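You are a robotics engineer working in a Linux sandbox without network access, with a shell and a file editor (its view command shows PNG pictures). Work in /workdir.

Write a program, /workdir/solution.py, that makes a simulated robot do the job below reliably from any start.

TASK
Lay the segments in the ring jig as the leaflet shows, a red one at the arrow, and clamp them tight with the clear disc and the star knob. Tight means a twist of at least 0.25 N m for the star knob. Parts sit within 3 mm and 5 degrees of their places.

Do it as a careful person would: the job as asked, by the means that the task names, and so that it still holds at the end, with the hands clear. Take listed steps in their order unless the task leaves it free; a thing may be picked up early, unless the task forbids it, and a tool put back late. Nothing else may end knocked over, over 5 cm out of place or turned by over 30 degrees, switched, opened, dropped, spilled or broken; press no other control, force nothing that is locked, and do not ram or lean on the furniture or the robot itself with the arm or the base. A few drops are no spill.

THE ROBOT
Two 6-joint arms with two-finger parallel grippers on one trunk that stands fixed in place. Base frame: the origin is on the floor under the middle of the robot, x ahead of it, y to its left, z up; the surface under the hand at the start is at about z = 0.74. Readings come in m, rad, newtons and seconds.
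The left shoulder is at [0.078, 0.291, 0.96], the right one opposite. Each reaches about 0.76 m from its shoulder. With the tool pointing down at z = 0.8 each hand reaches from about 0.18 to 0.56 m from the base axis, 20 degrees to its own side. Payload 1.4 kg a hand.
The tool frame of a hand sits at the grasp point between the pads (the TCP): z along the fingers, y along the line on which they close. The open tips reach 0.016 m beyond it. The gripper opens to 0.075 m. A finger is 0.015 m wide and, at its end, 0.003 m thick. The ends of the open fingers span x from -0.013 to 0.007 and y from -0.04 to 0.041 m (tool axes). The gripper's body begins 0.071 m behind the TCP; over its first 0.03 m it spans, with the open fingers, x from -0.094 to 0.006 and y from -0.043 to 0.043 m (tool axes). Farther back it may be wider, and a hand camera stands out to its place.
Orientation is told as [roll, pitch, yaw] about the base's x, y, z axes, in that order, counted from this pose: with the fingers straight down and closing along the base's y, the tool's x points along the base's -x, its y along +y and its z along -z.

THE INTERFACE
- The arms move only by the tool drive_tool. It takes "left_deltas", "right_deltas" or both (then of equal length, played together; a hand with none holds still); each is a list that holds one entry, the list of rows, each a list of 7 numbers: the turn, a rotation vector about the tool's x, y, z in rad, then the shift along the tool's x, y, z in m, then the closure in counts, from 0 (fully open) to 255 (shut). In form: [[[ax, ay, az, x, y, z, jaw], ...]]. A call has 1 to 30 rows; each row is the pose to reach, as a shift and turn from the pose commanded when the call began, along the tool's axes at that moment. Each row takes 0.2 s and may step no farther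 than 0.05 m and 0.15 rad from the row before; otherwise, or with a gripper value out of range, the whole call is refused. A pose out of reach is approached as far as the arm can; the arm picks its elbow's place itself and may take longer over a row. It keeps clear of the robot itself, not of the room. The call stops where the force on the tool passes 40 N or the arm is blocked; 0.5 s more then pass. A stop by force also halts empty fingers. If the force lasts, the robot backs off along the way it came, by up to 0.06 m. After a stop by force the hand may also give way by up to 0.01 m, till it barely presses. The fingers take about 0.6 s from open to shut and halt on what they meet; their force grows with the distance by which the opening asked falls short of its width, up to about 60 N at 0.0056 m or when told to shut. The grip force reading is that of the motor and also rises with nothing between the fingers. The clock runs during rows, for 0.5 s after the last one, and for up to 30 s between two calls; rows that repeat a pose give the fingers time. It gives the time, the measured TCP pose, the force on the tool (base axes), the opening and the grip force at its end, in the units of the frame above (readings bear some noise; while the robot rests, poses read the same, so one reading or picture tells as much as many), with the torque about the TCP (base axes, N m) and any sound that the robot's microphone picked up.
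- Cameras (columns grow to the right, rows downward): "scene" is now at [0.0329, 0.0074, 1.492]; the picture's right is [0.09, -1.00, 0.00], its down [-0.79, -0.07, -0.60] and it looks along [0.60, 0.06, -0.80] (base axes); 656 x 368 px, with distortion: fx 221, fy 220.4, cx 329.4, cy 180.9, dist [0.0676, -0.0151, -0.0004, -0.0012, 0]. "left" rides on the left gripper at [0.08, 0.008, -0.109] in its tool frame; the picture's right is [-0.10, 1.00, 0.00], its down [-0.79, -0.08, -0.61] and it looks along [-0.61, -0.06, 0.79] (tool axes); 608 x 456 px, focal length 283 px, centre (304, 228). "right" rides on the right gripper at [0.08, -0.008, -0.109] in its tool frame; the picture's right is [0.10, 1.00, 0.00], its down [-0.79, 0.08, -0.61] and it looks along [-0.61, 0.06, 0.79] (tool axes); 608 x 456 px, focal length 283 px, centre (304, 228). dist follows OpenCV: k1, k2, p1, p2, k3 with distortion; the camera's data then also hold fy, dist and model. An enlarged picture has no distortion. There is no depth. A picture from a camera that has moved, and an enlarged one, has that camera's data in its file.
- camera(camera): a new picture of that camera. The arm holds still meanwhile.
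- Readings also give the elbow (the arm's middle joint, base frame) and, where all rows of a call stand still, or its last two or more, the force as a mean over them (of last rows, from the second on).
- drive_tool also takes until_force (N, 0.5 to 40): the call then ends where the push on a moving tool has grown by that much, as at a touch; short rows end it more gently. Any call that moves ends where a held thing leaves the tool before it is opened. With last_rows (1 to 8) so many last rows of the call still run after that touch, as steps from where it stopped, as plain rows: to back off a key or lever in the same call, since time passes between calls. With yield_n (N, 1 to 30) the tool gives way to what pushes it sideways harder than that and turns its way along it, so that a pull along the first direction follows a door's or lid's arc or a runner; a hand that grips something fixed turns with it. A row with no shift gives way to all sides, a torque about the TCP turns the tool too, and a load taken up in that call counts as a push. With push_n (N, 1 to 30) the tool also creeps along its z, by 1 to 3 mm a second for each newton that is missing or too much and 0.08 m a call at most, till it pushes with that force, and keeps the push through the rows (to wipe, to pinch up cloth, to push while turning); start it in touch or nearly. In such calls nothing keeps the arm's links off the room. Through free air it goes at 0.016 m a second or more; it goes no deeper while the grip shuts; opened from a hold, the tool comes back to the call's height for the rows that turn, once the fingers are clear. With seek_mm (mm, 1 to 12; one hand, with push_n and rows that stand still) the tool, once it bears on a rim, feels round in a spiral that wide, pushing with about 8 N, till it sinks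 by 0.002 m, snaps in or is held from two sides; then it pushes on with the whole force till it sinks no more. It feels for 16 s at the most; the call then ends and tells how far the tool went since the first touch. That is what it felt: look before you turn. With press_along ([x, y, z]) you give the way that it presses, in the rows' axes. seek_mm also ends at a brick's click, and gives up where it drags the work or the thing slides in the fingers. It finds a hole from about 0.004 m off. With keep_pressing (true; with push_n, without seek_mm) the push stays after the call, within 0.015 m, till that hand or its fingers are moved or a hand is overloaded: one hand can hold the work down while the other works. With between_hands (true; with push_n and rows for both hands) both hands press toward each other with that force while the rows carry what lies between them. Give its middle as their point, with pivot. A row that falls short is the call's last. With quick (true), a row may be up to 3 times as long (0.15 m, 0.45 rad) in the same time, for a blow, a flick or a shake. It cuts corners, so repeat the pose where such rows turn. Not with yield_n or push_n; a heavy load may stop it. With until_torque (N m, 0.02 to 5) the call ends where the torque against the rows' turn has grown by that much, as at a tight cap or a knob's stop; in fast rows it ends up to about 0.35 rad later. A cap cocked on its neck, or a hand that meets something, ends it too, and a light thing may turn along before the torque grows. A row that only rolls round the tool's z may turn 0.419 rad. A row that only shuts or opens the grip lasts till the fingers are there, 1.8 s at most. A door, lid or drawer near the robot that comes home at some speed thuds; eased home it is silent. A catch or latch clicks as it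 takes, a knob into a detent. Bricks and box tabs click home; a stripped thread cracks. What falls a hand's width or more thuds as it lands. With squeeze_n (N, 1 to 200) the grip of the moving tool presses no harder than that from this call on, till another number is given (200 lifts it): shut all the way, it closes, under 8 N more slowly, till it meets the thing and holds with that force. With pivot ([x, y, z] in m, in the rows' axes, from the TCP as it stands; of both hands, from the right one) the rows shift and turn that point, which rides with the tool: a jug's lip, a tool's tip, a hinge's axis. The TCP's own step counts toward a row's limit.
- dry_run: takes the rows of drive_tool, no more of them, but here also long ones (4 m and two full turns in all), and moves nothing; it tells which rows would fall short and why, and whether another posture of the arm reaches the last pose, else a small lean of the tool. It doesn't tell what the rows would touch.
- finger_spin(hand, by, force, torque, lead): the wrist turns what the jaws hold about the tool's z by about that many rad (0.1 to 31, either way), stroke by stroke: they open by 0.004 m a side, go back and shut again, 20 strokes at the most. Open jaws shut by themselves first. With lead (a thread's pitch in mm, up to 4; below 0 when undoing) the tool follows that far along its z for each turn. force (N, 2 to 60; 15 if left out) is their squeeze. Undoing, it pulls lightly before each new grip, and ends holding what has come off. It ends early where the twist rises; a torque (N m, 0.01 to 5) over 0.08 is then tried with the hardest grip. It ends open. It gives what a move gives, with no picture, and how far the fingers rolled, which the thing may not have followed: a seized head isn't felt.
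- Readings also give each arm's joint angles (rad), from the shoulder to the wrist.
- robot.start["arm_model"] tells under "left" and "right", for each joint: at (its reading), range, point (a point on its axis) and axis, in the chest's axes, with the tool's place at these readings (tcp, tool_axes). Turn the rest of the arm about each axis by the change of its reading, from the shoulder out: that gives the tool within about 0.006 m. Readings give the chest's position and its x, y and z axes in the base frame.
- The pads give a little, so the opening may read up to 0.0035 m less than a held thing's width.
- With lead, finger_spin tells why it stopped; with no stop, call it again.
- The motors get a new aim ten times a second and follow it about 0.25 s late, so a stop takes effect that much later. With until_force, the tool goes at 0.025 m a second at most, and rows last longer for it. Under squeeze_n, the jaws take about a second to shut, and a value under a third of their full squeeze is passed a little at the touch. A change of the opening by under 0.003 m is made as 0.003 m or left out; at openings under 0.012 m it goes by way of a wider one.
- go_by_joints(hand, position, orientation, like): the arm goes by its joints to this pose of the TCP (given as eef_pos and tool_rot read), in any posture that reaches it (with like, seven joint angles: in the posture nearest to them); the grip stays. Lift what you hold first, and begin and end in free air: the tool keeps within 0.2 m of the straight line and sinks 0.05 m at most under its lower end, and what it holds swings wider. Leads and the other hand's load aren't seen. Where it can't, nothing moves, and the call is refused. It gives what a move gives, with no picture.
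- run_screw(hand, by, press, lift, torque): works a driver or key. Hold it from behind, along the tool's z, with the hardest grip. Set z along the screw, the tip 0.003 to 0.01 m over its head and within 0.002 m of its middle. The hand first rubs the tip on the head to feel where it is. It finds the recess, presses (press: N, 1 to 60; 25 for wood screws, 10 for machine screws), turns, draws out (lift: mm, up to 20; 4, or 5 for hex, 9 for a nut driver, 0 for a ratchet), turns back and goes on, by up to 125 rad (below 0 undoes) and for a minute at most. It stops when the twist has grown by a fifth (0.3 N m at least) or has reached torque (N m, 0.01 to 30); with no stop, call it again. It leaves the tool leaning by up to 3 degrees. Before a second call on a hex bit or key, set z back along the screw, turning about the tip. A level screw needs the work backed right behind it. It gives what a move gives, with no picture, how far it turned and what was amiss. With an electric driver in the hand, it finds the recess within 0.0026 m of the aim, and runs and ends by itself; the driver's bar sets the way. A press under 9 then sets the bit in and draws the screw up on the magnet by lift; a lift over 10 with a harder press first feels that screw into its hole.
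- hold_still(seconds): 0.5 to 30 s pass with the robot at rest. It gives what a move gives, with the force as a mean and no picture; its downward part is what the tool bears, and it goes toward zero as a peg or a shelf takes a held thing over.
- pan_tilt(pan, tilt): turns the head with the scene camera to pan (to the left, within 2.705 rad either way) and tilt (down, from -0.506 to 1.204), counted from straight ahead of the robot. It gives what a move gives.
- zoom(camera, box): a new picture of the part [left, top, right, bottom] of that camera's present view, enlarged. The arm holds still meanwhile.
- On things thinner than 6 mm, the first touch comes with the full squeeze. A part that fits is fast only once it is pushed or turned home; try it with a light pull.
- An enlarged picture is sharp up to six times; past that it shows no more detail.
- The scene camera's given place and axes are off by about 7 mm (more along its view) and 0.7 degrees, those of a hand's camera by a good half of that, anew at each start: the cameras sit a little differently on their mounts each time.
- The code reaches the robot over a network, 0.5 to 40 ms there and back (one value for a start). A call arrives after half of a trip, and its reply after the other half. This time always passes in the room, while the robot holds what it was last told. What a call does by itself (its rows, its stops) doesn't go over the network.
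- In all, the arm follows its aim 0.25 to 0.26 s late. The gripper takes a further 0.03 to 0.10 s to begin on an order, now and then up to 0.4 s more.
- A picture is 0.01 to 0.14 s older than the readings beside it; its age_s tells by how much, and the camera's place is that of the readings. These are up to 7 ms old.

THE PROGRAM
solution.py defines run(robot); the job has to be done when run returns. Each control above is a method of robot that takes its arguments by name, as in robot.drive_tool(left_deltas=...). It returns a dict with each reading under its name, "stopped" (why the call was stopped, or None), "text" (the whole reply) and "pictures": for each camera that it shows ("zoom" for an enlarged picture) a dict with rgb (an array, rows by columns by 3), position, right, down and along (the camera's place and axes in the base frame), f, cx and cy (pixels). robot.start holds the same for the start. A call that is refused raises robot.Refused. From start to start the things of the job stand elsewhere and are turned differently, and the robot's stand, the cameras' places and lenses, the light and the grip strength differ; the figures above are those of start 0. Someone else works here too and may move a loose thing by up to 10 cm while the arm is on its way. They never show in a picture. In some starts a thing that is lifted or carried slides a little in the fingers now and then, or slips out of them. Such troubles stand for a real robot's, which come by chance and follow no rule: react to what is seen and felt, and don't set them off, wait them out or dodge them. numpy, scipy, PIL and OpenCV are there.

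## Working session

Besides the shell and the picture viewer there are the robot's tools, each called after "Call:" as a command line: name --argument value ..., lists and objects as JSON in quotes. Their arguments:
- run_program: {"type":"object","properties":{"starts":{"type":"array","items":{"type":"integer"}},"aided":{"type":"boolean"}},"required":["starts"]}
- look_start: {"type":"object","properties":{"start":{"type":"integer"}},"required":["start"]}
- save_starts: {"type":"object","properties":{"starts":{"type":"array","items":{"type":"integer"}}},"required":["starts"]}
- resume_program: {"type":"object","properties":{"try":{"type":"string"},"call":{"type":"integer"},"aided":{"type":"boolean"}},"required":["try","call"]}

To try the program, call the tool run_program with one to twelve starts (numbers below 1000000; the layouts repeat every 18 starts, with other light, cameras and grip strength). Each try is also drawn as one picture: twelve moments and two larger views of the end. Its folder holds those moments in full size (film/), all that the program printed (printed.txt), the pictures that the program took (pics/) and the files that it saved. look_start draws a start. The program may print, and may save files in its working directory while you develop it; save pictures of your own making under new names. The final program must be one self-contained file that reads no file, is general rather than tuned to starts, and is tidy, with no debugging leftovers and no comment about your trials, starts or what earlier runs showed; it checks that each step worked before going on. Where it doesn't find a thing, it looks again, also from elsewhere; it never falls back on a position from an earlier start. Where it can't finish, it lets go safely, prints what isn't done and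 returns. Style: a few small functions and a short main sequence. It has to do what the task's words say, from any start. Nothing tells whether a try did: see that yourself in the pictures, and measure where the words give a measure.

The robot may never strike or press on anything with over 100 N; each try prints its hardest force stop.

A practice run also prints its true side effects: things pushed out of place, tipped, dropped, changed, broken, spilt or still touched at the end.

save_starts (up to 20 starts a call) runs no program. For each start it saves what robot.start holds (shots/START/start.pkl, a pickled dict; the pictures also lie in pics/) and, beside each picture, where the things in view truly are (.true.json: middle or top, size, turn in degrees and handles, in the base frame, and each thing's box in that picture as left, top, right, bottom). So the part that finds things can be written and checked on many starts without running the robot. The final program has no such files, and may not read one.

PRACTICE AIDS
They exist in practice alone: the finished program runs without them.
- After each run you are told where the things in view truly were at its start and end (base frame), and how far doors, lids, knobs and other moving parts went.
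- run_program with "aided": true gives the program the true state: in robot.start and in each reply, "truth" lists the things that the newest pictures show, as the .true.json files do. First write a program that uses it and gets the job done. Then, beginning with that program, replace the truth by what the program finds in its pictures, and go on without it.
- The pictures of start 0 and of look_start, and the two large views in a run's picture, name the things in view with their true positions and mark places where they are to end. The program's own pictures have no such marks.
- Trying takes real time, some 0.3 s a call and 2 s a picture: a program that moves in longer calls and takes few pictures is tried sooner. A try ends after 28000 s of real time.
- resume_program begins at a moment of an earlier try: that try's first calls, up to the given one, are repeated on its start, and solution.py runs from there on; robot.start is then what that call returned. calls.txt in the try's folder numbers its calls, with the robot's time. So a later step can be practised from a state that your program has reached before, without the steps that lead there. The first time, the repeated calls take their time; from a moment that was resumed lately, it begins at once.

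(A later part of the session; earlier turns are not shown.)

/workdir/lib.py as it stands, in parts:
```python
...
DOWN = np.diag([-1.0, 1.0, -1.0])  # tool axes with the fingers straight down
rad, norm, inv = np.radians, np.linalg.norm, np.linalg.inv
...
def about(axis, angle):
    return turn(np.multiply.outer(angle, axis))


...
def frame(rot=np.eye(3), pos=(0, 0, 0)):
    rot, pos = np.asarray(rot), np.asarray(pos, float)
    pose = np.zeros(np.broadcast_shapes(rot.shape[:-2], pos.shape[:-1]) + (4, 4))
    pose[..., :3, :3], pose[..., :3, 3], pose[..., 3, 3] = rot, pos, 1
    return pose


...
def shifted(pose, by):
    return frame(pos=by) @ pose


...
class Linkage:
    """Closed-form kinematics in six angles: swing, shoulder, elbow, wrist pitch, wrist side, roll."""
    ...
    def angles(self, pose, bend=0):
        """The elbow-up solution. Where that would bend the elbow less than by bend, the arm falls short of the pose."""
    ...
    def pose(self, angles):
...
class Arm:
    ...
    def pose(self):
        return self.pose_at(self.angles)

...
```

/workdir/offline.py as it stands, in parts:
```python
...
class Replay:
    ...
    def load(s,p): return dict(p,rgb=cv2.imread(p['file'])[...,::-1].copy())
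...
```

```bash
cd /workdir && cat > t77.py <<'E'
from lib import *
import pickle
np.set_printoptions(precision=3, suppress=True, linewidth=200)
R=pickle.load(open('armdata.pkl','rb')); rows=[]
for (run,k),d in R.items():
    if not d['out']: continue
    link=Linkage.__new__(Linkage); link.__dict__.update(d['link']); off=d['a']['offsets']
    usual=link.angles(frame(DOWN,[0.38,link.foot[1],0.82])); c=(link.pose(usual)-link.pose(usual+off))[:3,3]
    for kind,mot,cam,tool in d['out']:
        p=shifted(link.pose(mot+off),c); q=link.angles(p)
        e=about(Z,-mot[0])@(cam@inv(d['a']['mount'])-tool)[:3,3]*1e3
        short=norm((link.pose(q)-p)[:3,3])*1e3
        if min(q[2],mot[2])<0.55: rows.append((q[2],f"{d['lay']:2d} {run} {k} {kind} read {mot[2]:.2f} real {q[2]:.2f} short {short:.0f} c {(c*1e3).round(0)} err {e.round(1)}"))
for r in sorted(rows): print(r[1])
E
python3 t77.py | cut -c1-150; grep -l "was blocked" runs/0[234]*/dev.txt | head -30
```

```text
 1 028_start55 1 take read 0.36 real 0.00 short 1 c [ 8.  7. -0.] err [-3.1 -2.4 -4.7]
 1 033_start73 1 take read 0.36 real 0.00 short 0 c [8. 5. 0.] err [-2.4 -1.4 -3.1]
 2 027_start38 0 jig read 0.31 real 0.00 short 4 c [ 7. -8. -0.] err [-0.1  0.6 -0. ]
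 2 027_start38 1 jig read 0.69 real 0.00 short 2 c [ 41.  -4. -16.] err [-8.5 -0.7 -1.1]
 2 027_start38 1 jig read 0.71 real 0.00 short 0 c [ 41.  -4. -16.] err [-8.5 -0.6 -0.8]
 2 027_start38 1 jig read 0.71 real 0.00 short 1 c [ 41.  -4. -16.] err [-8.3 -0.7  0.6]
 2 027_start38 1 take read 0.45 real 0.00 short 7 c [ 41.  -4. -16.] err [-8.2 -0.9 -5.5]
 2 028_start56 0 jig read 0.31 real 0.00 short 4 c [ 9. -6. -1.] err [-1.4  1.7 -1.2]
 2 028_start56 0 jig read 0.36 real 0.00 short 2 c [ 9. -6. -1.] err [-1.7  1.1 -2.6]
 2 028_start56 0 jig read 0.37 real 0.00 short 2 c [ 9. -6. -1.] err [-1.3  1.7 -1.9]
 2 028_start56 0 jig read 0.38 real 0.00 short 1 c [ 9. -6. -1.] err [-1.5  1.1 -1.7]
 2 028_start56 0 jig read 0.40 real 0.00 short 0 c [ 9. -6. -1.] err [-1.   2.  -0.9]
 2 028_start56 1 take read 0.48 real 0.00 short 5 c [ 40.  -3. -17.] err [-7.2 -0.5 -5.2]
 2 044_start110 1 take read 0.55 real 0.00 short 0 c [ 40.  -1. -17.] err [-5.3 -1.4 -4.9]
 8 027_start44 0 jig read 0.29 real 0.00 short 13 c [ 14. -13.  -2.] err [-3.1 -1.4 -0.4]
 8 027_start44 0 jig read 0.30 real 0.00 short 13 c [ 14. -13.  -2.] err [-2.9 -1.5 -0.5]
 8 027_start44 0 jig read 0.35 real 0.00 short 10 c [ 14. -13.  -2.] err [-1.3 -0.8 -0.5]
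 8 027_start44 0 jig read 0.39 real 0.00 short 9 c [ 14. -13.  -2.] err [-0.6 -1.9  0.1]
 8 027_start44 0 jig read 0.40 real 0.00 short 9 c [ 14. -13.  -2.] err [-1.1 -1.6 -1.2]
 8 027_start44 0 jig read 0.41 real 0.00 short 8 c [ 14. -13.  -2.] err [-0.2 -1.4  0.4]
 8 027_start44 0 jig read 0.41 real 0.00 short 8 c [ 14. -13.  -2.] err [-0.9 -2.  -1.4]
 8 027_start44 0 jig read 0.42 real 0.00 short 7 c [ 14. -13.  -2.] err [-1.2  1.   0.8]
 8 027_start44 0 jig read 0.43 real 0.00 short 6 c [ 14. -13.  -2.] err [-0.8  0.6  0.6]
 8 027_start44 0 jig read 0.43 real 0.00 short 7 c [ 14. -13.  -2.] err [-0.5 -1.6 -0.5]
 8 027_start44 0 jig read 0.43 real 0.00 short 7 c [ 14. -13.  -2.] err [-0.8 -2.4 -1.7]
 8 027_start44 0 jig read 0.45 real 0.00 short 6 c [ 14. -13.  -2.] err [ 0.1 -1.3  0.3]
 8 027_start44 0 jig read 0.45 real 0.00 short 6 c [ 14. -13.  -2.] err [-0.1 -1.8 -0.1]
 8 027_start44 0 jig read 0.46 real 0.00 short 5 c [ 14. -13.  -2.] err [-0.2 -0.6  0.4]
 8 027_start44 0 jig read 0.46 real 0.00 short 5 c [ 14. -13.  -2.] err [-0.8  0.1  0.8]
 8 027_start44 0 jig read 0.46 real 0.00 short 6 c [ 14. -13.  -2.] err [-0.2 -1.7  0.2]
 8 027_start44 0 jig read 0.52 real 0.00 short 2 c [ 14. -13.  -2.] err [ 0.6 -1.4 -0.1]
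 8 027_start44 0 take read 0.35 real 0.00 short 8 c [ 14. -13.  -2.] err [ 0.8 -4.3 -0.4]
 8 033_start80 0 jig read 0.33 real 0.00 short 12 c [ 13. -13.   2.] err [-0.6 -2.7  0.1]
 8 033_start80 0 jig read 0.40 real 0.00 short 9 c [ 13. -13.   2.] err [ 0.5 -3.3 -0.6]
 8 033_start80 0 jig read 0.41 real 0.00 short 8 c [ 13. -13.   2.] err [ 0.6 -3.3  0.4]
 8 033_start80 0 jig read 0.43 real 0.00 short 7 c [ 13. -13.   2.] err [ 1.  -0.4  2.5]
 8 033_start80 0 jig read 0.45 real 0.00 short 6 c [ 13. -13.   2.] err [ 1.8 -3.2  1.4]
 8 033_start80 0 jig read 0.48 real 0.00 short 4 c [ 13. -13.   2.] err [0.7 0.5 2.2]
 8 033_start80 0 jig read 0.50 real 0.00 short 3 c [ 13. -13.   2.] err [1.  1.  2.5]
 8 033_start80 0 take read 0.44 real 0.00 short 7 c [ 13. -13.   2.] err [ 1.5 -7.5  1.4]
 8 033_start80 0 take read 0.48 real 0.00 short 1 c [ 13. -13.   2.] err [ 5.1 -6.8  0.8]
 2 027_start38 1 jig read 0.73 real 0.04 short 0 c [ 41.  -4. -16.] err [-8.4 -0.5 -0.1]
 5 027_start41 0 take read 0.41 real 0.05 short 0 c [11. -3.  1.] err [ 0.2 -0.8 -0.8]
 3 028_start57 0 take read 0.48 real 0.06 short 0 c [13. -7.  1.] err [-0.5 -0.3 -1. ]
 2 028_start56 0 jig read 0.41 real 0.09 short 0 c [ 9. -6. -1.] err [-1.3  1.4 -1.9]
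 2 027_start38 0 jig read 0.41 real 0.11 short 0 c [ 7. -8. -0.] err [0.1 0.5 0.3]
 2 027_start38 0 jig read 0.41 real 0.11 short 0 c [ 7. -8. -0.] err [-0.4 -1.1  0.4]
 8 027_start44 0 jig read 0.56 real 0.12 short 0 c [ 14. -13.  -2.] err [ 0.8 -1.3 -0.2]
 2 028_start56 0 jig read 0.42 real 0.14 short 0 c [ 9. -6. -1.] err [-0.8 -1.4 -1.6]
 5 027_start41 0 jig read 0.38 real 0.14 short 0 c [11. -3.  1.] err [ 0.9  0.2 -0.5]
 2 028_start56 0 jig read 0.42 real 0.14 short 0 c [ 9. -6. -1.] err [-1.1 -0.6 -1.3]
16 027_start52 0 take read 0.38 real 0.15 short 0 c [ 9. -1. -1.] err [-0.2 -0.8 -2.6]
 2 027_start38 1 jig read 0.74 real 0.15 short 0 c [ 41.  -4. -16.] err [-8.3 -0.8  1. ]
 2 027_start38 1 jig read 0.73 real 0.16 short 0 c [ 41.  -4. -16.] err [-7.4 -0.2 -1.4]
14 026_start32 0 take read 0.43 real 0.17 short 0 c [10. -5.  1.] err [3.3 0.3 0.9]
 2 028_start56 0 jig read 0.44 real 0.17 short 0 c [ 9. -6. -1.] err [-1.   0.9 -1.4]
 2 027_start38 1 jig read 0.72 real 0.17 short 0 c [ 41.  -4. -16.] err [-6.5 -1.1 -0.8]
 2 028_start56 0 jig read 0.44 real 0.17 short 0 c [ 9. -6. -1.] err [-1.   1.7 -1. ]
 2 028_start56 0 jig read 0.45 real 0.19 short 0 c [ 9. -6. -1.] err [-0.6  0.6 -0.8]
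 2 027_start38 1 jig read 0.73 real 0.19 short 0 c [ 41.  -4. -16.] err [-6.5 -0.4 -0.9]
 2 027_start38 1 jig read 0.76 real 0.19 short 0 c [ 41.  -4. -16.] err [-8.4 -0.6  0. ]
 3 033_start75 0 take read 0.46 real 0.19 short 0 c [14.  1.  1.] err [-0.8 -0.4 -1.5]
 1 027_start37 1 take read 0.38 real 0.20 short 0 c [8. 1. 0.] err [-3.5 -0.2 -4.2]
 2 027_start38 1 jig read 0.73 real 0.21 short 0 c [ 41.  -4. -16.] err [-6.8 -1.  -2.9]
 0 033_start72 0 take read 0.38 real 0.21 short 0 c [7. 4. 4.] err [1.  0.6 0.1]
14 033_start86 0 take read 0.45 real 0.21 short 0 c [11. -0.  3.] err [ 0.7  0.3 -1.1]
10 033_start82 1 jig read 0.35 real 0.21 short 0 c [ 5.  2. -0.] err [-1.1  1.2 -0.2]
 2 027_start38 1 jig read 0.74 real 0.22 short 0 c [ 41.  -4. -16.] err [-7.  -1.8  0.6]
13 027_start49 0 take read 0.31 real 0.22 short 0 c [ 3. -0.  1.] err [ 0.2 -2.7 -3. ]
 3 026_start21 0 take read 0.50 real 0.22 short 0 c [13. -6. -0.] err [ 1.6 -1.1 -1.3]
 3 028_start57 0 take read 0.52 real 0.23 short 0 c [13. -7.  1.] err [ 1.8 -1.1 -1. ]
 8 033_start80 0 take read 0.55 real 0.23 short 0 c [ 13. -13.   2.] err [ 6.2 -4.9  2.6]
 2 044_start110 1 jig read 0.75 real 0.26 short 0 c [ 40.  -1. -17.] err [-6.  -0.7 -0.6]
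16 027_start52 0 take read 0.43 real 0.26 short 0 c [ 9. -1. -1.] err [-0.3 -0.9 -4.2]
 2 027_start38 0 jig read 0.47 real 0.26 short 0 c [ 7. -8. -0.] err [0.3 0.5 0.1]
 2 027_start38 0 take read 0.45 real 0.26 short 0 c [ 7. -8. -0.] err [-0.3 -0.8 -0.4]
13 027_start49 1 take read 0.43 real 0.26 short 0 c [ 9.  1. -2.] err [-1.9 -1.  -2.4]
 2 028_start56 0 jig read 0.48 real 0.27 short 0 c [ 9. -6. -1.] err [-0.7  1.1 -0.9]
 5 027_start41 0 jig read 0.44 real 0.28 short 0 c [11. -3.  1.] err [ 0.7  1.1 -0.5]
 2 044_start110 1 jig read 0.77 real 0.28 short 0 c [ 40.  -1. -17.] err [-6.2 -1.1  0.1]
 2 028_start56 0 jig read 0.49 real 0.28 short 0 c [ 9. -6. -1.] err [-0.5  3.3 -1.3]
 6 027_start42 0 jig read 0.50 real 0.28 short 0 c [ 7. -9.  0.] err [-0.5  0.7 -0.9]
10 033_start82 1 jig read 0.39 real 0.28 short 0 c [ 5.  2. -0.] err [-0.3  0.8 -0.9]
 2 027_start38 1 jig read 0.76 real 0.28 short 0 c [ 41.  -4. -16.] err [-6.5 -1.6 -0. ]
 2 027_start38 1 jig read 0.76 real 0.29 short 0 c [ 41.  -4. -16.] err [-6.4 -1.4  0.1]
 9 027_start45 1 jig read 0.43 real 0.29 short 0 c [ 8.  1. -1.] err [-2.5 -1.1 -1.1]
 6 027_start42 0 jig read 0.50 real 0.29 short 0 c [ 7. -9.  0.] err [-0.4  1.1 -1.3]
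 5 027_start41 0 jig read 0.45 real 0.29 short 0 c [11. -3.  1.] err [ 1.1 -0.1 -0.4]
 5 033_start77 0 take read 0.45 real 0.29 short 0 c [ 8. -2. -0.] err [ 1.  -2.3 -0.4]
 3 033_start75 0 take read 0.50 real 0.29 short 0 c [14.  1.  1.] err [ 0.5 -1.4 -2.1]
 2 027_start38 0 jig read 0.49 real 0.29 short 0 c [ 7. -8. -0.] err [0.3 0.3 0.5]
 2 028_start56 0 jig read 0.50 real 0.29 short 0 c [ 9. -6. -1.] err [-0.7  1.3 -0.8]
 9 027_start45 1 jig read 0.44 real 0.29 short 0 c [ 8.  1. -1.] err [-2.  -0.3 -1.3]
 6 044_start204 0 jig read 0.48 real 0.29 short 0 c [ 8. -6.  0.] err [-0.7 -1.  -1.8]
 2 028_start56 0 jig read 0.50 real 0.30 short 0 c [ 9. -6. -1.] err [-0.8  1.5 -0.2]
13 027_start49 1 take read 0.47 real 0.30 short 0 c [ 9.  1. -2.] err [-4.4  4.8  8.6]
 2 027_start38 0 jig read 0.50 real 0.30 short 0 c [ 7. -8. -0.] err [0.1 0.9 0.4]
 2 027_start38 0 take read 0.47 real 0.30 short 0 c [ 7. -8. -0.] err [ 1.  -0.4 -1.5]
 2 027_start38 1 jig read 0.78 real 0.31 short 0 c [ 41.  -4. -16.] err [-6.7 -1.4  1.1]
14 028_start68 1 take read 0.42 real 0.31 short 0 c [ 5.  4. -2.] err [-3.   1.2 -2.7]
16 027_start52 0 jig read 0.43 real 0.31 short 0 c [ 9. -1. -1.] err [-0.4 -0.8 -0.3]
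 9 027_start45 0 take read 0.54 real 0.31 short 0 c [16.  4. -4.] err [-1.1 -0.4 -1.8]
10 033_start82 1 jig read 0.42 real 0.31 short 0 c [ 5.  2. -0.] err [-0.7 -0.  -0.1]
 1 028_start55 1 take read 0.49 real 0.32 short 0 c [ 8.  7. -0.] err [-2.1 -1.6 -4.1]
 8 027_start44 0 take read 0.59 real 0.32 short 0 c [ 14. -13.  -2.] err [ 5.  -3.5  1.6]
10 026_start28 1 jig read 0.41 real 0.32 short 0 c [ 4.  5. -2.] err [-0.6  0.2 -0.5]
 6 027_start42 0 jig read 0.52 real 0.32 short 0 c [ 7. -9.  0.] err [-0.   1.2 -1.4]
14 026_start32 1 take read 0.41 real 0.33 short 0 c [ 5.  3. -3.] err [-2.  -0.8 -2.4]
 2 044_start110 1 jig read 0.79 real 0.33 short 0 c [ 40.  -1. -17.] err [-5.5 -1.2 -0.3]
11 033_start83 1 jig read 0.35 real 0.33 short 0 c [-1.  5.  2.] err [-0.  -0.1 -0.6]
 9 027_start45 0 take read 0.54 real 0.33 short 0 c [16.  4. -4.] err [-1.3  0.1 -0.6]
10 028_start64 1 jig read 0.43 real 0.34 short 0 c [ 4.  4. -2.] err [ 0.1 -0.6 -1.4]
10 033_start82 1 jig read 0.43 real 0.34 short 0 c [ 5.  2. -0.] err [-0.7  0.4 -0.8]
 0 028_start54 0 take read 0.43 real 0.34 short 0 c [ 5. -1.  2.] err [ 0.8  0.7 -0.9]
 1 033_start73 1 take read 0.49 real 0.34 short 0 c [8. 5. 0.] err [-1.7 -1.8 -2.7]
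 6 033_start78 0 jig read 0.51 real 0.34 short 0 c [ 9. -5.  2.] err [-1.7  0.4 -1.2]
 4 027_start40 0 take read 0.30 real 0.34 short 0 c [-3. -5.  2.] err [2.3 0.2 0.4]
12 044_start210 1 jig read 0.22 real 0.35 short 0 c [-5.  0.  3.] err [-0.6  0.7 -0.5]
12 044_start210 1 jig read 0.23 real 0.35 short 0 c [-5.  0.  3.] err [-0.5 -0.2 -0.9]
 2 027_start38 0 jig read 0.53 real 0.35 short 0 c [ 7. -8. -0.] err [0.2 0.8 0.2]
15 027_start51 0 jig read 0.43 real 0.35 short 0 c [ 4. -2.  2.] err [-0.2 -0.1 -1.3]
16 027_start52 0 jig read 0.46 real 0.35 short 0 c [ 9. -1. -1.] err [-0.3 -0.8 -0.6]
 6 027_start42 0 jig read 0.54 real 0.35 short 0 c [ 7. -9.  0.] err [-0.2  1.3 -1.6]
 2 028_start56 0 take read 0.52 real 0.36 short 0 c [ 9. -6. -1.] err [ 0.5  0.5 -1.7]
 5 033_start77 0 take read 0.50 real 0.36 short 0 c [ 8. -2. -0.] err [-0.4  0.1  0.3]
 2 028_start56 0 take read 0.53 real 0.36 short 0 c [ 9. -6. -1.] err [-0.4  1.3 -0.5]
15 027_start51 0 take read 0.44 real 0.36 short 0 c [ 4. -2.  2.] err [ 0.7  0.7 -0.5]
 1 028_start55 1 take read 0.51 real 0.36 short 0 c [ 8.  7. -0.] err [-0.9 -1.1 -2.4]
 1 028_start55 1 take read 0.51 real 0.36 short 0 c [ 8.  7. -0.] err [-2.4  0.2 -1.5]
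 9 027_start45 0 jig read 0.51 real 0.36 short 0 c [16.  4. -4.] err [-0.6  0.2 -0.7]
 6 027_start42 0 take read 0.50 real 0.36 short 0 c [ 7. -9.  0.] err [ 1.5 -2.1 -3.5]
14 026_start32 1 take read 0.44 real 0.36 short 0 c [ 5.  3. -3.] err [-2.  -1.3 -3.6]
 9 027_start45 0 take read 0.59 real 0.36 short 0 c [16.  4. -4.] err [-2.5 -2.3 -3.9]
 6 044_start204 0 jig read 0.53 real 0.37 short 0 c [ 8. -6.  0.] err [ 0.2  1.  -2. ]
 8 033_start80 0 jig read 0.66 real 0.37 short 0 c [ 13. -13.   2.] err [ 1.7 -5.3  1. ]
16 027_start52 0 take read 0.50 real 0.37 short 0 c [ 9. -1. -1.] err [-0.5  0.3 -0.4]
 5 027_start41 0 jig read 0.54 real 0.37 short 0 c [11. -3.  1.] err [-0.3 -0.6 -1.5]
 9 027_start45 1 jig read 0.50 real 0.37 short 0 c [ 8.  1. -1.] err [-1.4  0.1 -0.9]
 9 027_start45 0 jig read 0.49 real 0.37 short 0 c [16.  4. -4.] err [-0.3  2.   0.1]
 1 033_start73 1 take read 0.52 real 0.38 short 0 c [8. 5. 0.] err [-2.2 -0.4 -1.4]
12 044_start210 1 jig read 0.27 real 0.38 short 0 c [-5.  0.  3.] err [-0.9  0.1 -0.8]
 2 044_start110 0 take read 0.51 real 0.38 short 0 c [ 7. -5. -1.] err [-0.2  0.4 -0.3]
 1 033_start73 1 take read 0.52 real 0.38 short 0 c [8. 5. 0.] err [-1.3 -0.8 -1.5]
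 9 027_start45 1 jig read 0.50 real 0.38 short 0 c [ 8.  1. -1.] err [-1.2 -0.1 -0.5]
15 028_start69 0 take read 0.43 real 0.38 short 0 c [3. 1. 1.] err [ 0.3  0.7 -1.5]
12 028_start66 0 take read 0.47 real 0.38 short 0 c [6. 1. 3.] err [-0.8  0.2 -1.8]
12 033_start84 0 take read 0.45 real 0.39 short 0 c [ 3. -3. -0.] err [ 1.  -0.2 -1.2]
12 044_start210 1 jig read 0.28 real 0.39 short 0 c [-5.  0.  3.] err [-0.4 -0.4 -0.5]
11 033_start83 0 take read 0.30 real 0.39 short 0 c [-4.  2.  3.] err [-0.3 -0.1 -2.1]
11 026_start29 1 jig read 0.42 real 0.39 short 0 c [0. 4. 3.] err [-0.8 -0.3 -1.6]
14 033_start86 1 take read 0.44 real 0.39 short 0 c [ 5.  1. -0.] err [-1.8 -1.  -3.7]
15 028_start69 1 take read 0.41 real 0.39 short 0 c [-0.  2.  3.] err [-2.2  1.6 -1.2]
15 033_start87 0 take read 0.44 real 0.39 short 0 c [ 2. -5.  1.] err [ 0.2  0.  -1.1]
 0 033_start72 0 jig read 0.45 real 0.39 short 0 c [7. 4. 4.] err [ 0.6  0.3 -0.6]
 4 027_start40 0 take read 0.34 real 0.39 short 0 c [-3. -5.  2.] err [-5.4  0.6 -2.4]
11 033_start83 1 jig read 0.40 real 0.39 short 0 c [-1.  5.  2.] err [ 0.2 -0.5 -0.7]
16 027_start52 0 jig read 0.49 real 0.39 short 0 c [ 9. -1. -1.] err [ 0.1 -0.8 -0.6]
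15 027_start51 1 take read 0.39 real 0.39 short 0 c [-0.  0.  2.] err [ 0.6 -1.2 -1.1]
14 026_start32 1 take read 0.46 real 0.39 short 0 c [ 5.  3. -3.] err [-2.4 -1.3 -4.8]
12 027_start48 1 jig read 0.27 real 0.40 short 0 c [-6. -2.  1.] err [-0.5 -1.5 -1.5]
 7 028_start61 1 take read 0.41 real 0.40 short 0 c [-5.  5.  5.] err [ 0.1  0.6 -2.3]
12 044_start210 1 jig read 0.29 real 0.40 short 0 c [-5.  0.  3.] err [-0.9  0.7 -0.3]
14 028_start68 1 take read 0.48 real 0.40 short 0 c [ 5.  4. -2.] err [-2.3  0.3 -1.7]
13 027_start49 1 take read 0.51 real 0.40 short 0 c [ 9.  1. -2.] err [ 0.3  4.  -0.4]
 1 027_start37 1 take read 0.50 real 0.40 short 0 c [8. 1. 0.] err [-2.2 -0.8 -3.1]
12 044_start210 1 jig read 0.30 real 0.40 short 0 c [-5.  0.  3.] err [-0.7  0.2 -0.7]
12 033_start84 1 jig read 0.28 real 0.40 short 0 c [-6. -4.  1.] err [-0.2 -0.  -0.7]
14 033_start86 1 take read 0.47 real 0.40 short 0 c [ 5.  1. -0.] err [-1.3 -1.1 -1.2]
12 044_start210 1 jig read 0.31 real 0.40 short 0 c [-5.  0.  3.] err [-1.2 -0.1  0. ]
10 026_start28 1 jig read 0.49 real 0.41 short 0 c [ 4.  5. -2.] err [-0.1  0.7 -1.4]
10 028_start64 1 jig read 0.48 real 0.41 short 0 c [ 4.  4. -2.] err [-0.8  0.7 -0.9]
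12 027_start48 1 take read 0.31 real 0.41 short 0 c [-6. -2.  1.] err [-1.4 -2.8 -4.6]
 4 027_start40 1 take read 0.46 real 0.41 short 0 c [ 3.  1. -0.] err [-1.2  0.5 -1.4]
< truncated lines 174-337 >
... 0.51 short 0 c [ 9. -1. -1.] err [ 0.8  0.1 -1.9]
12 027_start48 0 take read 0.57 real 0.51 short 0 c [ 4. -2.  1.] err [ 2.1 -0.7 -1.2]
12 027_start48 1 jig read 0.42 real 0.51 short 0 c [-6. -2.  1.] err [-0.1 -1.2 -0.8]
11 028_start65 1 jig read 0.53 real 0.51 short 0 c [-2.  7.  2.] err [ 0.6 -0.2 -0.5]
12 044_start210 1 jig read 0.43 real 0.51 short 0 c [-5.  0.  3.] err [ 0.   0.6 -0.1]
 5 027_start41 0 jig read 0.65 real 0.51 short 0 c [11. -3.  1.] err [-0.7 -0.6 -0.5]
12 033_start84 1 jig read 0.42 real 0.52 short 0 c [-6. -4.  1.] err [ 0.3  0.1 -0.7]
 9 027_start45 0 jig read 0.64 real 0.52 short 0 c [16.  4. -4.] err [-0.9  0.5 -0.8]
12 028_start66 1 jig read 0.43 real 0.52 short 0 c [-4. -8.  3.] err [ 5.5  2.  -2.1]
11 028_start65 0 jig read 0.44 real 0.52 short 0 c [-5. -1.  1.] err [ 0.9 -0.5 -0.1]
13 027_start49 0 take read 0.56 real 0.52 short 0 c [ 3. -0.  1.] err [ 0.6 -2.  -1.6]
10 033_start82 1 jig read 0.58 real 0.52 short 0 c [ 5.  2. -0.] err [-0.3  0.3 -0.1]
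10 028_start64 0 jig read 0.48 real 0.52 short 0 c [-5. -1.  3.] err [ 0.3  1.3 -0.2]
 5 027_start41 0 jig read 0.64 real 0.52 short 0 c [11. -3.  1.] err [-0.5  1.  -0.9]
11 033_start83 1 jig read 0.53 real 0.52 short 0 c [-1.  5.  2.] err [ 0.6  0.6 -0.2]
17 027_start53 0 jig read 0.48 real 0.52 short 0 c [ 2.  4. -2.] err [-0.6  0.9 -0.5]
 3 028_start57 0 jig read 0.69 real 0.52 short 0 c [13. -7.  1.] err [-0.1 -0.4 -0.4]
17 027_start53 1 jig read 0.62 real 0.52 short 0 c [ 7.  7. -2.] err [-0.7 -0.2 -0.3]
17 028_start71 1 jig read 0.60 real 0.52 short 0 c [ 7.  2. -2.] err [-0.6  0.2  0.5]
17 028_start71 1 take read 0.60 real 0.52 short 0 c [ 7.  2. -2.] err [-1.   1.2  1. ]
17 027_start53 0 take read 0.52 real 0.52 short 0 c [ 2.  4. -2.] err [ 0.6  0.9 -0.7]
 0 033_start72 0 jig read 0.56 real 0.52 short 0 c [7. 4. 4.] err [-0.  -0.6 -0.1]
 5 027_start41 0 jig read 0.64 real 0.52 short 0 c [11. -3.  1.] err [-0.1  1.5 -1.1]
 5 033_start77 0 jig read 0.61 real 0.52 short 0 c [ 8. -2. -0.] err [-0.3  1.1 -2. ]
12 027_start48 1 take read 0.43 real 0.52 short 0 c [-6. -2.  1.] err [-1.4 -0.1 -3.5]
 0 028_start54 0 jig read 0.58 real 0.52 short 0 c [ 5. -1.  2.] err [-0.  -0.4 -0.2]
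17 027_start53 0 jig read 0.48 real 0.52 short 0 c [ 2.  4. -2.] err [-0.8  1.  -2. ]
12 028_start66 0 take read 0.59 real 0.52 short 0 c [6. 1. 3.] err [-2.1  1.  -2. ]
 3 033_start75 1 take read 0.57 real 0.52 short 0 c [ 1.  5. -1.] err [-1.3 -1.4 -3.3]
12 033_start84 1 jig read 0.43 real 0.52 short 0 c [-6. -4.  1.] err [ 0.3  0.3 -0.1]
11 028_start65 0 jig read 0.45 real 0.52 short 0 c [-5. -1.  1.] err [ 0.5 -0.8  0.5]
 2 044_start110 1 jig read 0.87 real 0.52 short 0 c [ 40.  -1. -17.] err [-3.6 -0.9 -0.9]
10 028_start64 0 jig read 0.48 real 0.52 short 0 c [-5. -1.  3.] err [-0.7 -0.4 -0.6]
12 033_start84 1 jig read 0.43 real 0.53 short 0 c [-6. -4.  1.] err [ 0.4 -0.  -0.2]
12 033_start84 1 take read 0.41 real 0.53 short 0 c [-6. -4.  1.] err [-0.6  0.4 -3.6]
10 026_start28 1 jig read 0.59 real 0.53 short 0 c [ 4.  5. -2.] err [-0.2  0.2 -0.5]
13 027_start49 1 take read 0.63 real 0.53 short 0 c [ 9.  1. -2.] err [-2.5 -1.8 -4.4]
12 027_start48 1 take read 0.43 real 0.53 short 0 c [-6. -2.  1.] err [-1.3 -0.1 -2.8]
 8 033_start80 1 jig read 0.45 real 0.53 short 0 c [-6.  1.  3.] err [-0.6 -1.1 -0.7]
11 028_start65 1 jig read 0.54 real 0.53 short 0 c [-2.  7.  2.] err [ 0.5 -0.8 -0.1]
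11 026_start29 0 jig read 0.42 real 0.53 short 0 c [-5.  4.  1.] err [ 0.5 -0.  -1. ]
15 027_start51 0 take read 0.59 real 0.53 short 0 c [ 4. -2.  2.] err [ 0.5  1.2 -0.5]
 3 028_start57 0 take read 0.70 real 0.53 short 0 c [13. -7.  1.] err [ 0.8 -2.6 -0.8]
 3 026_start21 1 take read 0.54 real 0.53 short 0 c [-0.  2. -2.] err [-1.3 -0.9 -3.4]
 9 027_start45 0 jig read 0.66 real 0.53 short 0 c [16.  4. -4.] err [-0.8 -0.1 -0.7]
13 027_start49 1 take read 0.63 real 0.53 short 0 c [ 9.  1. -2.] err [-2.5 -0.  -2.4]
 5 033_start77 0 jig read 0.62 real 0.53 short 0 c [ 8. -2. -0.] err [ 0.1 -1.6 -0.6]
16 027_start52 0 jig read 0.62 real 0.53 short 0 c [ 9. -1. -1.] err [-0.5 -0.5 -0.3]
12 027_start48 0 take read 0.58 real 0.53 short 0 c [ 4. -2.  1.] err [-0.3  0.3  0.3]
12 033_start84 0 take read 0.57 real 0.53 short 0 c [ 3. -3. -0.] err [-0.6  0.3 -0.4]
 9 027_start45 0 jig read 0.66 real 0.53 short 0 c [16.  4. -4.] err [-0.8  0.3 -0.6]
10 028_start64 1 jig read 0.59 real 0.53 short 0 c [ 4.  4. -2.] err [-0.2  0.5 -0.3]
11 026_start29 1 jig read 0.56 real 0.53 short 0 c [0. 4. 3.] err [-0.3  1.1 -1.3]
17 027_start53 0 jig read 0.51 real 0.53 short 0 c [ 2.  4. -2.] err [ 0.9 -0.2 -1. ]
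 0 033_start72 1 jig read 0.48 real 0.53 short 0 c [-4. -0. 10.] err [-0.5 -0.2  0.2]
10 033_start82 1 jig read 0.60 real 0.53 short 0 c [ 5.  2. -0.] err [-0.5 -0.2 -0.4]
12 044_start210 0 take read 0.58 real 0.53 short 0 c [ 5.  1. -0.] err [0.2 0.6 1.3]
10 026_start28 1 jig read 0.60 real 0.53 short 0 c [ 4.  5. -2.] err [-0.4  1.  -0.4]
12 028_start66 1 take read 0.40 real 0.53 short 0 c [-4. -8.  3.] err [-2.   1.8 -3.2]
15 033_start87 0 jig read 0.59 real 0.53 short 0 c [ 2. -5.  1.] err [-0.1 -1.2 -0.5]
11 028_start65 0 jig read 0.46 real 0.53 short 0 c [-5. -1.  1.] err [0.7 0.1 0.3]
11 028_start65 1 jig read 0.54 real 0.53 short 0 c [-2.  7.  2.] err [ 0.4 -1.2 -0.2]
11 028_start65 1 jig read 0.55 real 0.53 short 0 c [-2.  7.  2.] err [ 0.5 -0.2 -1.1]
11 033_start83 0 jig read 0.46 real 0.54 short 0 c [-4.  2.  3.] err [ 0.5  0.2 -0.8]
 6 033_start78 1 take read 0.47 real 0.54 short 0 c [-5. -1.  4.] err [-2.2  0.1 -2.5]
11 026_start29 0 jig read 0.44 real 0.54 short 0 c [-5.  4.  1.] err [ 0.4 -0.5 -1.4]
 8 027_start44 0 jig read 0.77 real 0.54 short 0 c [ 14. -13.  -2.] err [ 0.8 -2.2  0.3]
 3 028_start57 1 take read 0.52 real 0.54 short 0 c [ 1. -2. -2.] err [-0.9  1.  -2.1]
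 1 027_start37 1 take read 0.62 real 0.54 short 0 c [8. 1. 0.] err [-1.7 -0.  -1.6]
 5 033_start77 0 jig read 0.63 real 0.54 short 0 c [ 8. -2. -0.] err [ 0.1  1.3 -0.6]
15 033_start87 1 jig read 0.52 real 0.54 short 0 c [-0.  0.  1.] err [-0.3 -0.2 -0.6]
12 028_start66 1 jig read 0.45 real 0.54 short 0 c [-4. -8.  3.] err [ 4.   0.8 -0.7]
 9 027_start45 0 jig read 0.62 real 0.54 short 0 c [16.  4. -4.] err [-1.   0.5 -0.4]
 8 027_start44 0 jig read 0.77 real 0.54 short 0 c [ 14. -13.  -2.] err [ 1.  -2.1  0.6]
10 026_start28 0 jig read 0.49 real 0.54 short 0 c [-5.  0.  3.] err [-0.2 -0.3 -0.6]
 5 027_start41 0 take read 0.68 real 0.54 short 0 c [11. -3.  1.] err [-0.  -1.1 -0.2]
17 027_start53 0 jig read 0.52 real 0.54 short 0 c [ 2.  4. -2.] err [ 0.3 -0.4 -1.2]
 9 027_start45 0 jig read 0.67 real 0.54 short 0 c [16.  4. -4.] err [-0.8  0.7 -0.5]
 2 044_start110 1 jig read 0.91 real 0.54 short 0 c [ 40.  -1. -17.] err [-3.3 -0.7  0.8]
12 033_start84 1 take read 0.44 real 0.54 short 0 c [-6. -4.  1.] err [-0.4 -0.1 -2.5]
10 033_start82 1 jig read 0.61 real 0.54 short 0 c [ 5.  2. -0.] err [-0.3 -0.1 -0.5]
11 028_start65 0 jig read 0.47 real 0.55 short 0 c [-5. -1.  1.] err [ 0.8 -0.5 -0.1]
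15 028_start69 1 jig read 0.54 real 0.55 short 0 c [-0.  2.  3.] err [-0.7  0.8 -0.3]
11 026_start29 0 jig read 0.45 real 0.55 short 0 c [-5.  4.  1.] err [ 0.6 -0.5 -1.1]
17 027_start53 0 jig read 0.51 real 0.55 short 0 c [ 2.  4. -2.] err [-0.4  0.8 -0.9]
11 026_start29 0 jig read 0.45 real 0.55 short 0 c [-5.  4.  1.] err [ 0.5 -0.7 -0.5]
12 033_start84 1 take read 0.44 real 0.55 short 0 c [-6. -4.  1.] err [-1.   0.3 -1.8]
 6 033_start78 0 take read 0.67 real 0.55 short 0 c [ 9. -5.  2.] err [ 1.8 -0.5 -1.1]
11 026_start29 1 jig read 0.56 real 0.55 short 0 c [0. 4. 3.] err [ 0.1  0.4 -1.2]
 2 028_start56 0 jig read 0.68 real 0.55 short 0 c [ 9. -6. -1.] err [-0.5 -1.  -0.6]
 6 027_start42 0 take read 0.67 real 0.55 short 0 c [ 7. -9.  0.] err [ 2.  -1.1 -2.1]
 2 044_start110 1 jig read 0.89 real 0.55 short 0 c [ 40.  -1. -17.] err [-4.2 -1.2 -0.2]
 0 033_start72 1 jig read 0.50 real 0.55 short 0 c [-4. -0. 10.] err [-0.8 -0.2 -0.4]
16 027_start52 0 jig read 0.63 real 0.55 short 0 c [ 9. -1. -1.] err [-0.5 -1.  -0.7]
 6 027_start42 1 take read 0.48 real 0.55 short 0 c [-5. -2.  3.] err [-1.1 -0.1 -2.2]
10 028_start64 0 jig read 0.51 real 0.55 short 0 c [-5. -1.  3.] err [ 0.5  0.5 -1.7]
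15 027_start51 0 jig read 0.60 real 0.55 short 0 c [ 4. -2.  2.] err [-0.3 -1.7 -0.5]
 5 033_start77 0 jig read 0.64 real 0.55 short 0 c [ 8. -2. -0.] err [ 0.6  1.2 -1. ]
 2 027_start38 1 take read 0.90 real 0.55 short 0 c [ 41.  -4. -16.] err [-5.9  5.   0.2]
 5 033_start77 0 jig read 0.64 real 0.55 short 0 c [ 8. -2. -0.] err [ 0.3 -2.1 -0.1]
 3 028_start57 1 take read 0.53 real 0.55 short 0 c [ 1. -2. -2.] err [-0.8 -1.6 -1.9]
12 028_start66 1 jig read 0.46 real 0.55 short 0 c [-4. -8.  3.] err [ 4.1  0.3 -0.7]
10 028_start64 0 jig read 0.52 real 0.55 short 0 c [-5. -1.  3.] err [ 0.6  0.2 -0.9]
10 026_start28 0 jig read 0.51 real 0.55 short 0 c [-5.  0.  3.] err [ 0.2  1.7 -0.7]
 8 027_start44 1 jig read 0.48 real 0.55 short 0 c [-6.  2.  2.] err [-0.4  0.6 -1.6]
11 028_start65 0 jig read 0.48 real 0.55 short 0 c [-5. -1.  1.] err [ 0.8 -0.4  0.1]
10 026_start28 0 jig read 0.51 real 0.55 short 0 c [-5.  0.  3.] err [ 0.7 -0.4 -0.2]
11 028_start65 0 jig read 0.48 real 0.55 short 0 c [-5. -1.  1.] err [1.1 0.4 0.3]
12 028_start66 1 jig read 0.48 real 0.55 short 0 c [-4. -8.  3.] err [ 4.4  2.4 -0.7]
10 033_start82 0 jig read 0.48 real 0.56 short 0 c [-5.  3.  5.] err [0.8 0.7 0.4]
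10 028_start64 0 jig read 0.53 real 0.56 short 0 c [-5. -1.  3.] err [-1.1  1.  -1.7]
12 028_start66 1 take read 0.45 real 0.56 short 0 c [-4. -8.  3.] err [-2.3 -0.  -2.2]
17 027_start53 0 jig read 0.52 real 0.56 short 0 c [ 2.  4. -2.] err [-0.3  0.8 -0.9]
11 026_start29 0 jig read 0.46 real 0.56 short 0 c [-5.  4.  1.] err [ 0.4 -0.6 -1. ]
11 028_start65 0 jig read 0.51 real 0.56 short 0 c [-5. -1.  1.] err [-0.3 -0.4 -0.2]
10 028_start64 0 jig read 0.54 real 0.56 short 0 c [-5. -1.  3.] err [-0.8  0.9 -1. ]
12 028_start66 1 jig read 0.49 real 0.56 short 0 c [-4. -8.  3.] err [ 5.5  2.1 -0.8]
 6 033_start78 1 take read 0.50 real 0.57 short 0 c [-5. -1.  4.] err [-1.4  1.  -3.1]
12 028_start66 1 jig read 0.48 real 0.57 short 0 c [-4. -8.  3.] err [ 4.   0.7 -0.2]
12 028_start66 1 jig read 0.50 real 0.57 short 0 c [-4. -8.  3.] err [ 4.3  2.4 -0.4]
11 026_start29 0 jig read 0.47 real 0.57 short 0 c [-5.  4.  1.] err [-0.5 -0.9 -0.5]
10 033_start82 0 jig read 0.50 real 0.57 short 0 c [-5.  3.  5.] err [-0.7 -1.4 -0. ]
11 033_start83 0 jig read 0.50 real 0.57 short 0 c [-4.  2.  3.] err [ 0.6 -0.3 -0.9]
12 028_start66 1 jig read 0.49 real 0.57 short 0 c [-4. -8.  3.] err [ 5.4  2.3 -0.6]
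 5 027_start41 1 jig read 0.44 real 0.57 short 0 c [-7. -5.  1.] err [-0.4  0.6 -1.1]
 6 027_start42 1 take read 0.50 real 0.57 short 0 c [-5. -2.  3.] err [-0.3 -1.1 -1.8]
 5 033_start77 1 jig read 0.48 real 0.57 short 0 c [-7. -0.  2.] err [ 0.3  0.2 -1. ]
 8 033_start80 1 jig read 0.50 real 0.58 short 0 c [-6.  1.  3.] err [-0.6 -0.8 -0.9]
10 033_start82 0 jig read 0.50 real 0.58 short 0 c [-5.  3.  5.] err [1.4 0.8 0.2]
12 027_start48 1 jig read 0.49 real 0.58 short 0 c [-6. -2.  1.] err [-1.5 -0.4 -1. ]
10 028_start64 0 jig read 0.55 real 0.58 short 0 c [-5. -1.  3.] err [ 0.7 -0.4 -0.5]
10 033_start82 0 jig read 0.51 real 0.58 short 0 c [-5.  3.  5.] err [ 0.2  1.4 -0.3]
10 033_start82 0 jig read 0.51 real 0.58 short 0 c [-5.  3.  5.] err [ 0.1 -0.2  0.7]
 0 033_start72 1 jig read 0.52 real 0.58 short 0 c [-4. -0. 10.] err [-0.3  0.3  0.2]
12 027_start48 1 take read 0.50 real 0.58 short 0 c [-6. -2.  1.] err [-0.2  0.7 -2.5]
 5 027_start41 1 jig read 0.45 real 0.58 short 0 c [-7. -5.  1.] err [-0.3  0.5 -0.6]
10 028_start64 0 jig read 0.54 real 0.58 short 0 c [-5. -1.  3.] err [-0.5 -0.2 -0.6]
17 027_start53 0 jig read 0.55 real 0.58 short 0 c [ 2.  4. -2.] err [-0.1  0.7 -1. ]
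16 027_start52 1 jig read 0.41 real 0.58 short 0 c [-13.   2.   3.] err [-2.4 -0.2 -1.3]
12 028_start66 1 take read 0.48 real 0.58 short 0 c [-4. -8.  3.] err [-0.2 -0.1 -2. ]
10 033_start82 0 jig read 0.52 real 0.59 short 0 c [-5.  3.  5.] err [-0.4  2.1  0.2]
 5 033_start77 1 jig read 0.49 real 0.59 short 0 c [-7. -0.  2.] err [-0.2  0.6 -0.1]
 8 027_start44 1 jig read 0.51 real 0.59 short 0 c [-6.  2.  2.] err [-0.2  0.6 -1.2]
11 033_start83 0 jig read 0.52 real 0.59 short 0 c [-4.  2.  3.] err [ 0.1 -0.3 -0.7]
12 033_start84 1 jig read 0.50 real 0.59 short 0 c [-6. -4.  1.] err [-0.6 -0.7 -1.2]
 7 028_start61 0 jig read 0.42 real 0.59 short 0 c [-13.   5.   6.] err [-1.8  0.4 -1.1]
12 027_start48 1 jig read 0.51 real 0.59 short 0 c [-6. -2.  1.] err [-1.8 -2.3 -0.9]
 8 033_start80 1 jig read 0.52 real 0.59 short 0 c [-6.  1.  3.] err [-1.  -1.3 -0.4]
 0 028_start54 1 jig read 0.52 real 0.59 short 0 c [-5. -2.  7.] err [-0.6  0.3 -1.2]
 8 027_start44 1 jig read 0.53 real 0.60 short 0 c [-6.  2.  2.] err [-0.4  0.6 -1.3]
11 028_start65 0 take read 0.52 real 0.60 short 0 c [-5. -1.  1.] err [ 0.6 -0.8 -2.3]
16 027_start52 1 jig read 0.44 real 0.60 short 0 c [-13.   2.   3.] err [-2.5 -1.4 -0.5]
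 8 033_start80 1 jig read 0.54 real 0.61 short 0 c [-6.  1.  3.] err [-0.4 -1.  -0.8]
11 026_start29 0 take read 0.52 real 0.61 short 0 c [-5.  4.  1.] err [ 0.2 -0.4 -0.7]
11 033_start83 0 jig read 0.55 real 0.61 short 0 c [-4.  2.  3.] err [-0.4  1.2 -1.4]
 6 033_start78 1 take read 0.54 real 0.61 short 0 c [-5. -1.  4.] err [-2.9  0.  -2.4]
 5 033_start77 1 jig read 0.53 real 0.61 short 0 c [-7. -0.  2.] err [ 0.5 -0.4 -1.2]
 7 028_start61 0 take read 0.44 real 0.61 short 0 c [-13.   5.   6.] err [ 0.5 -0.3 -0. ]
11 026_start29 0 jig read 0.53 real 0.62 short 0 c [-5.  4.  1.] err [-0.4 -0.1 -0.6]
11 026_start29 0 jig read 0.53 real 0.62 short 0 c [-5.  4.  1.] err [ 0.3  0.3 -0.1]
 7 028_start61 0 take read 0.44 real 0.62 short 0 c [-13.   5.   6.] err [-1.9 -1.9  0.2]
 5 027_start41 1 jig read 0.51 real 0.62 short 0 c [-7. -5.  1.] err [-0.9 -1.1 -0.8]
 7 028_start61 0 take read 0.49 real 0.63 short 0 c [-13.   5.   6.] err [ 1.2 -0.1 -1.6]
 5 033_start77 1 jig read 0.55 real 0.63 short 0 c [-7. -0.  2.] err [ 0.7 -0.1 -1.2]
 7 028_start61 0 jig read 0.47 real 0.64 short 0 c [-13.   5.   6.] err [-0.4  0.8 -0.3]
 7 028_start61 0 jig read 0.48 real 0.65 short 0 c [-13.   5.   6.] err [ 0.3  0.8 -0.1]
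16 027_start52 1 jig read 0.50 real 0.65 short 0 c [-13.   2.   3.] err [-1.6  0.5 -0.6]
16 027_start52 1 jig read 0.53 real 0.68 short 0 c [-13.   2.   3.] err [-1.4 -0.4  0.1]
16 027_start52 1 jig read 0.53 real 0.68 short 0 c [-13.   2.   3.] err [-1.3 -0.1 -0.2]
16 027_start52 1 jig read 0.53 real 0.68 short 0 c [-13.   2.   3.] err [-1.5  0.4 -0.5]
16 027_start52 1 jig read 0.53 real 0.68 short 0 c [-13.   2.   3.] err [-1.3  0.4 -0.4]
 7 028_start61 0 jig read 0.53 real 0.69 short 0 c [-13.   5.   6.] err [ 0.2  0.6 -0.3]
 7 028_start61 0 take read 0.54 real 0.70 short 0 c [-13.   5.   6.] err [-0.3  0.2 -0.8]
runs/046_start110/dev.txt
```

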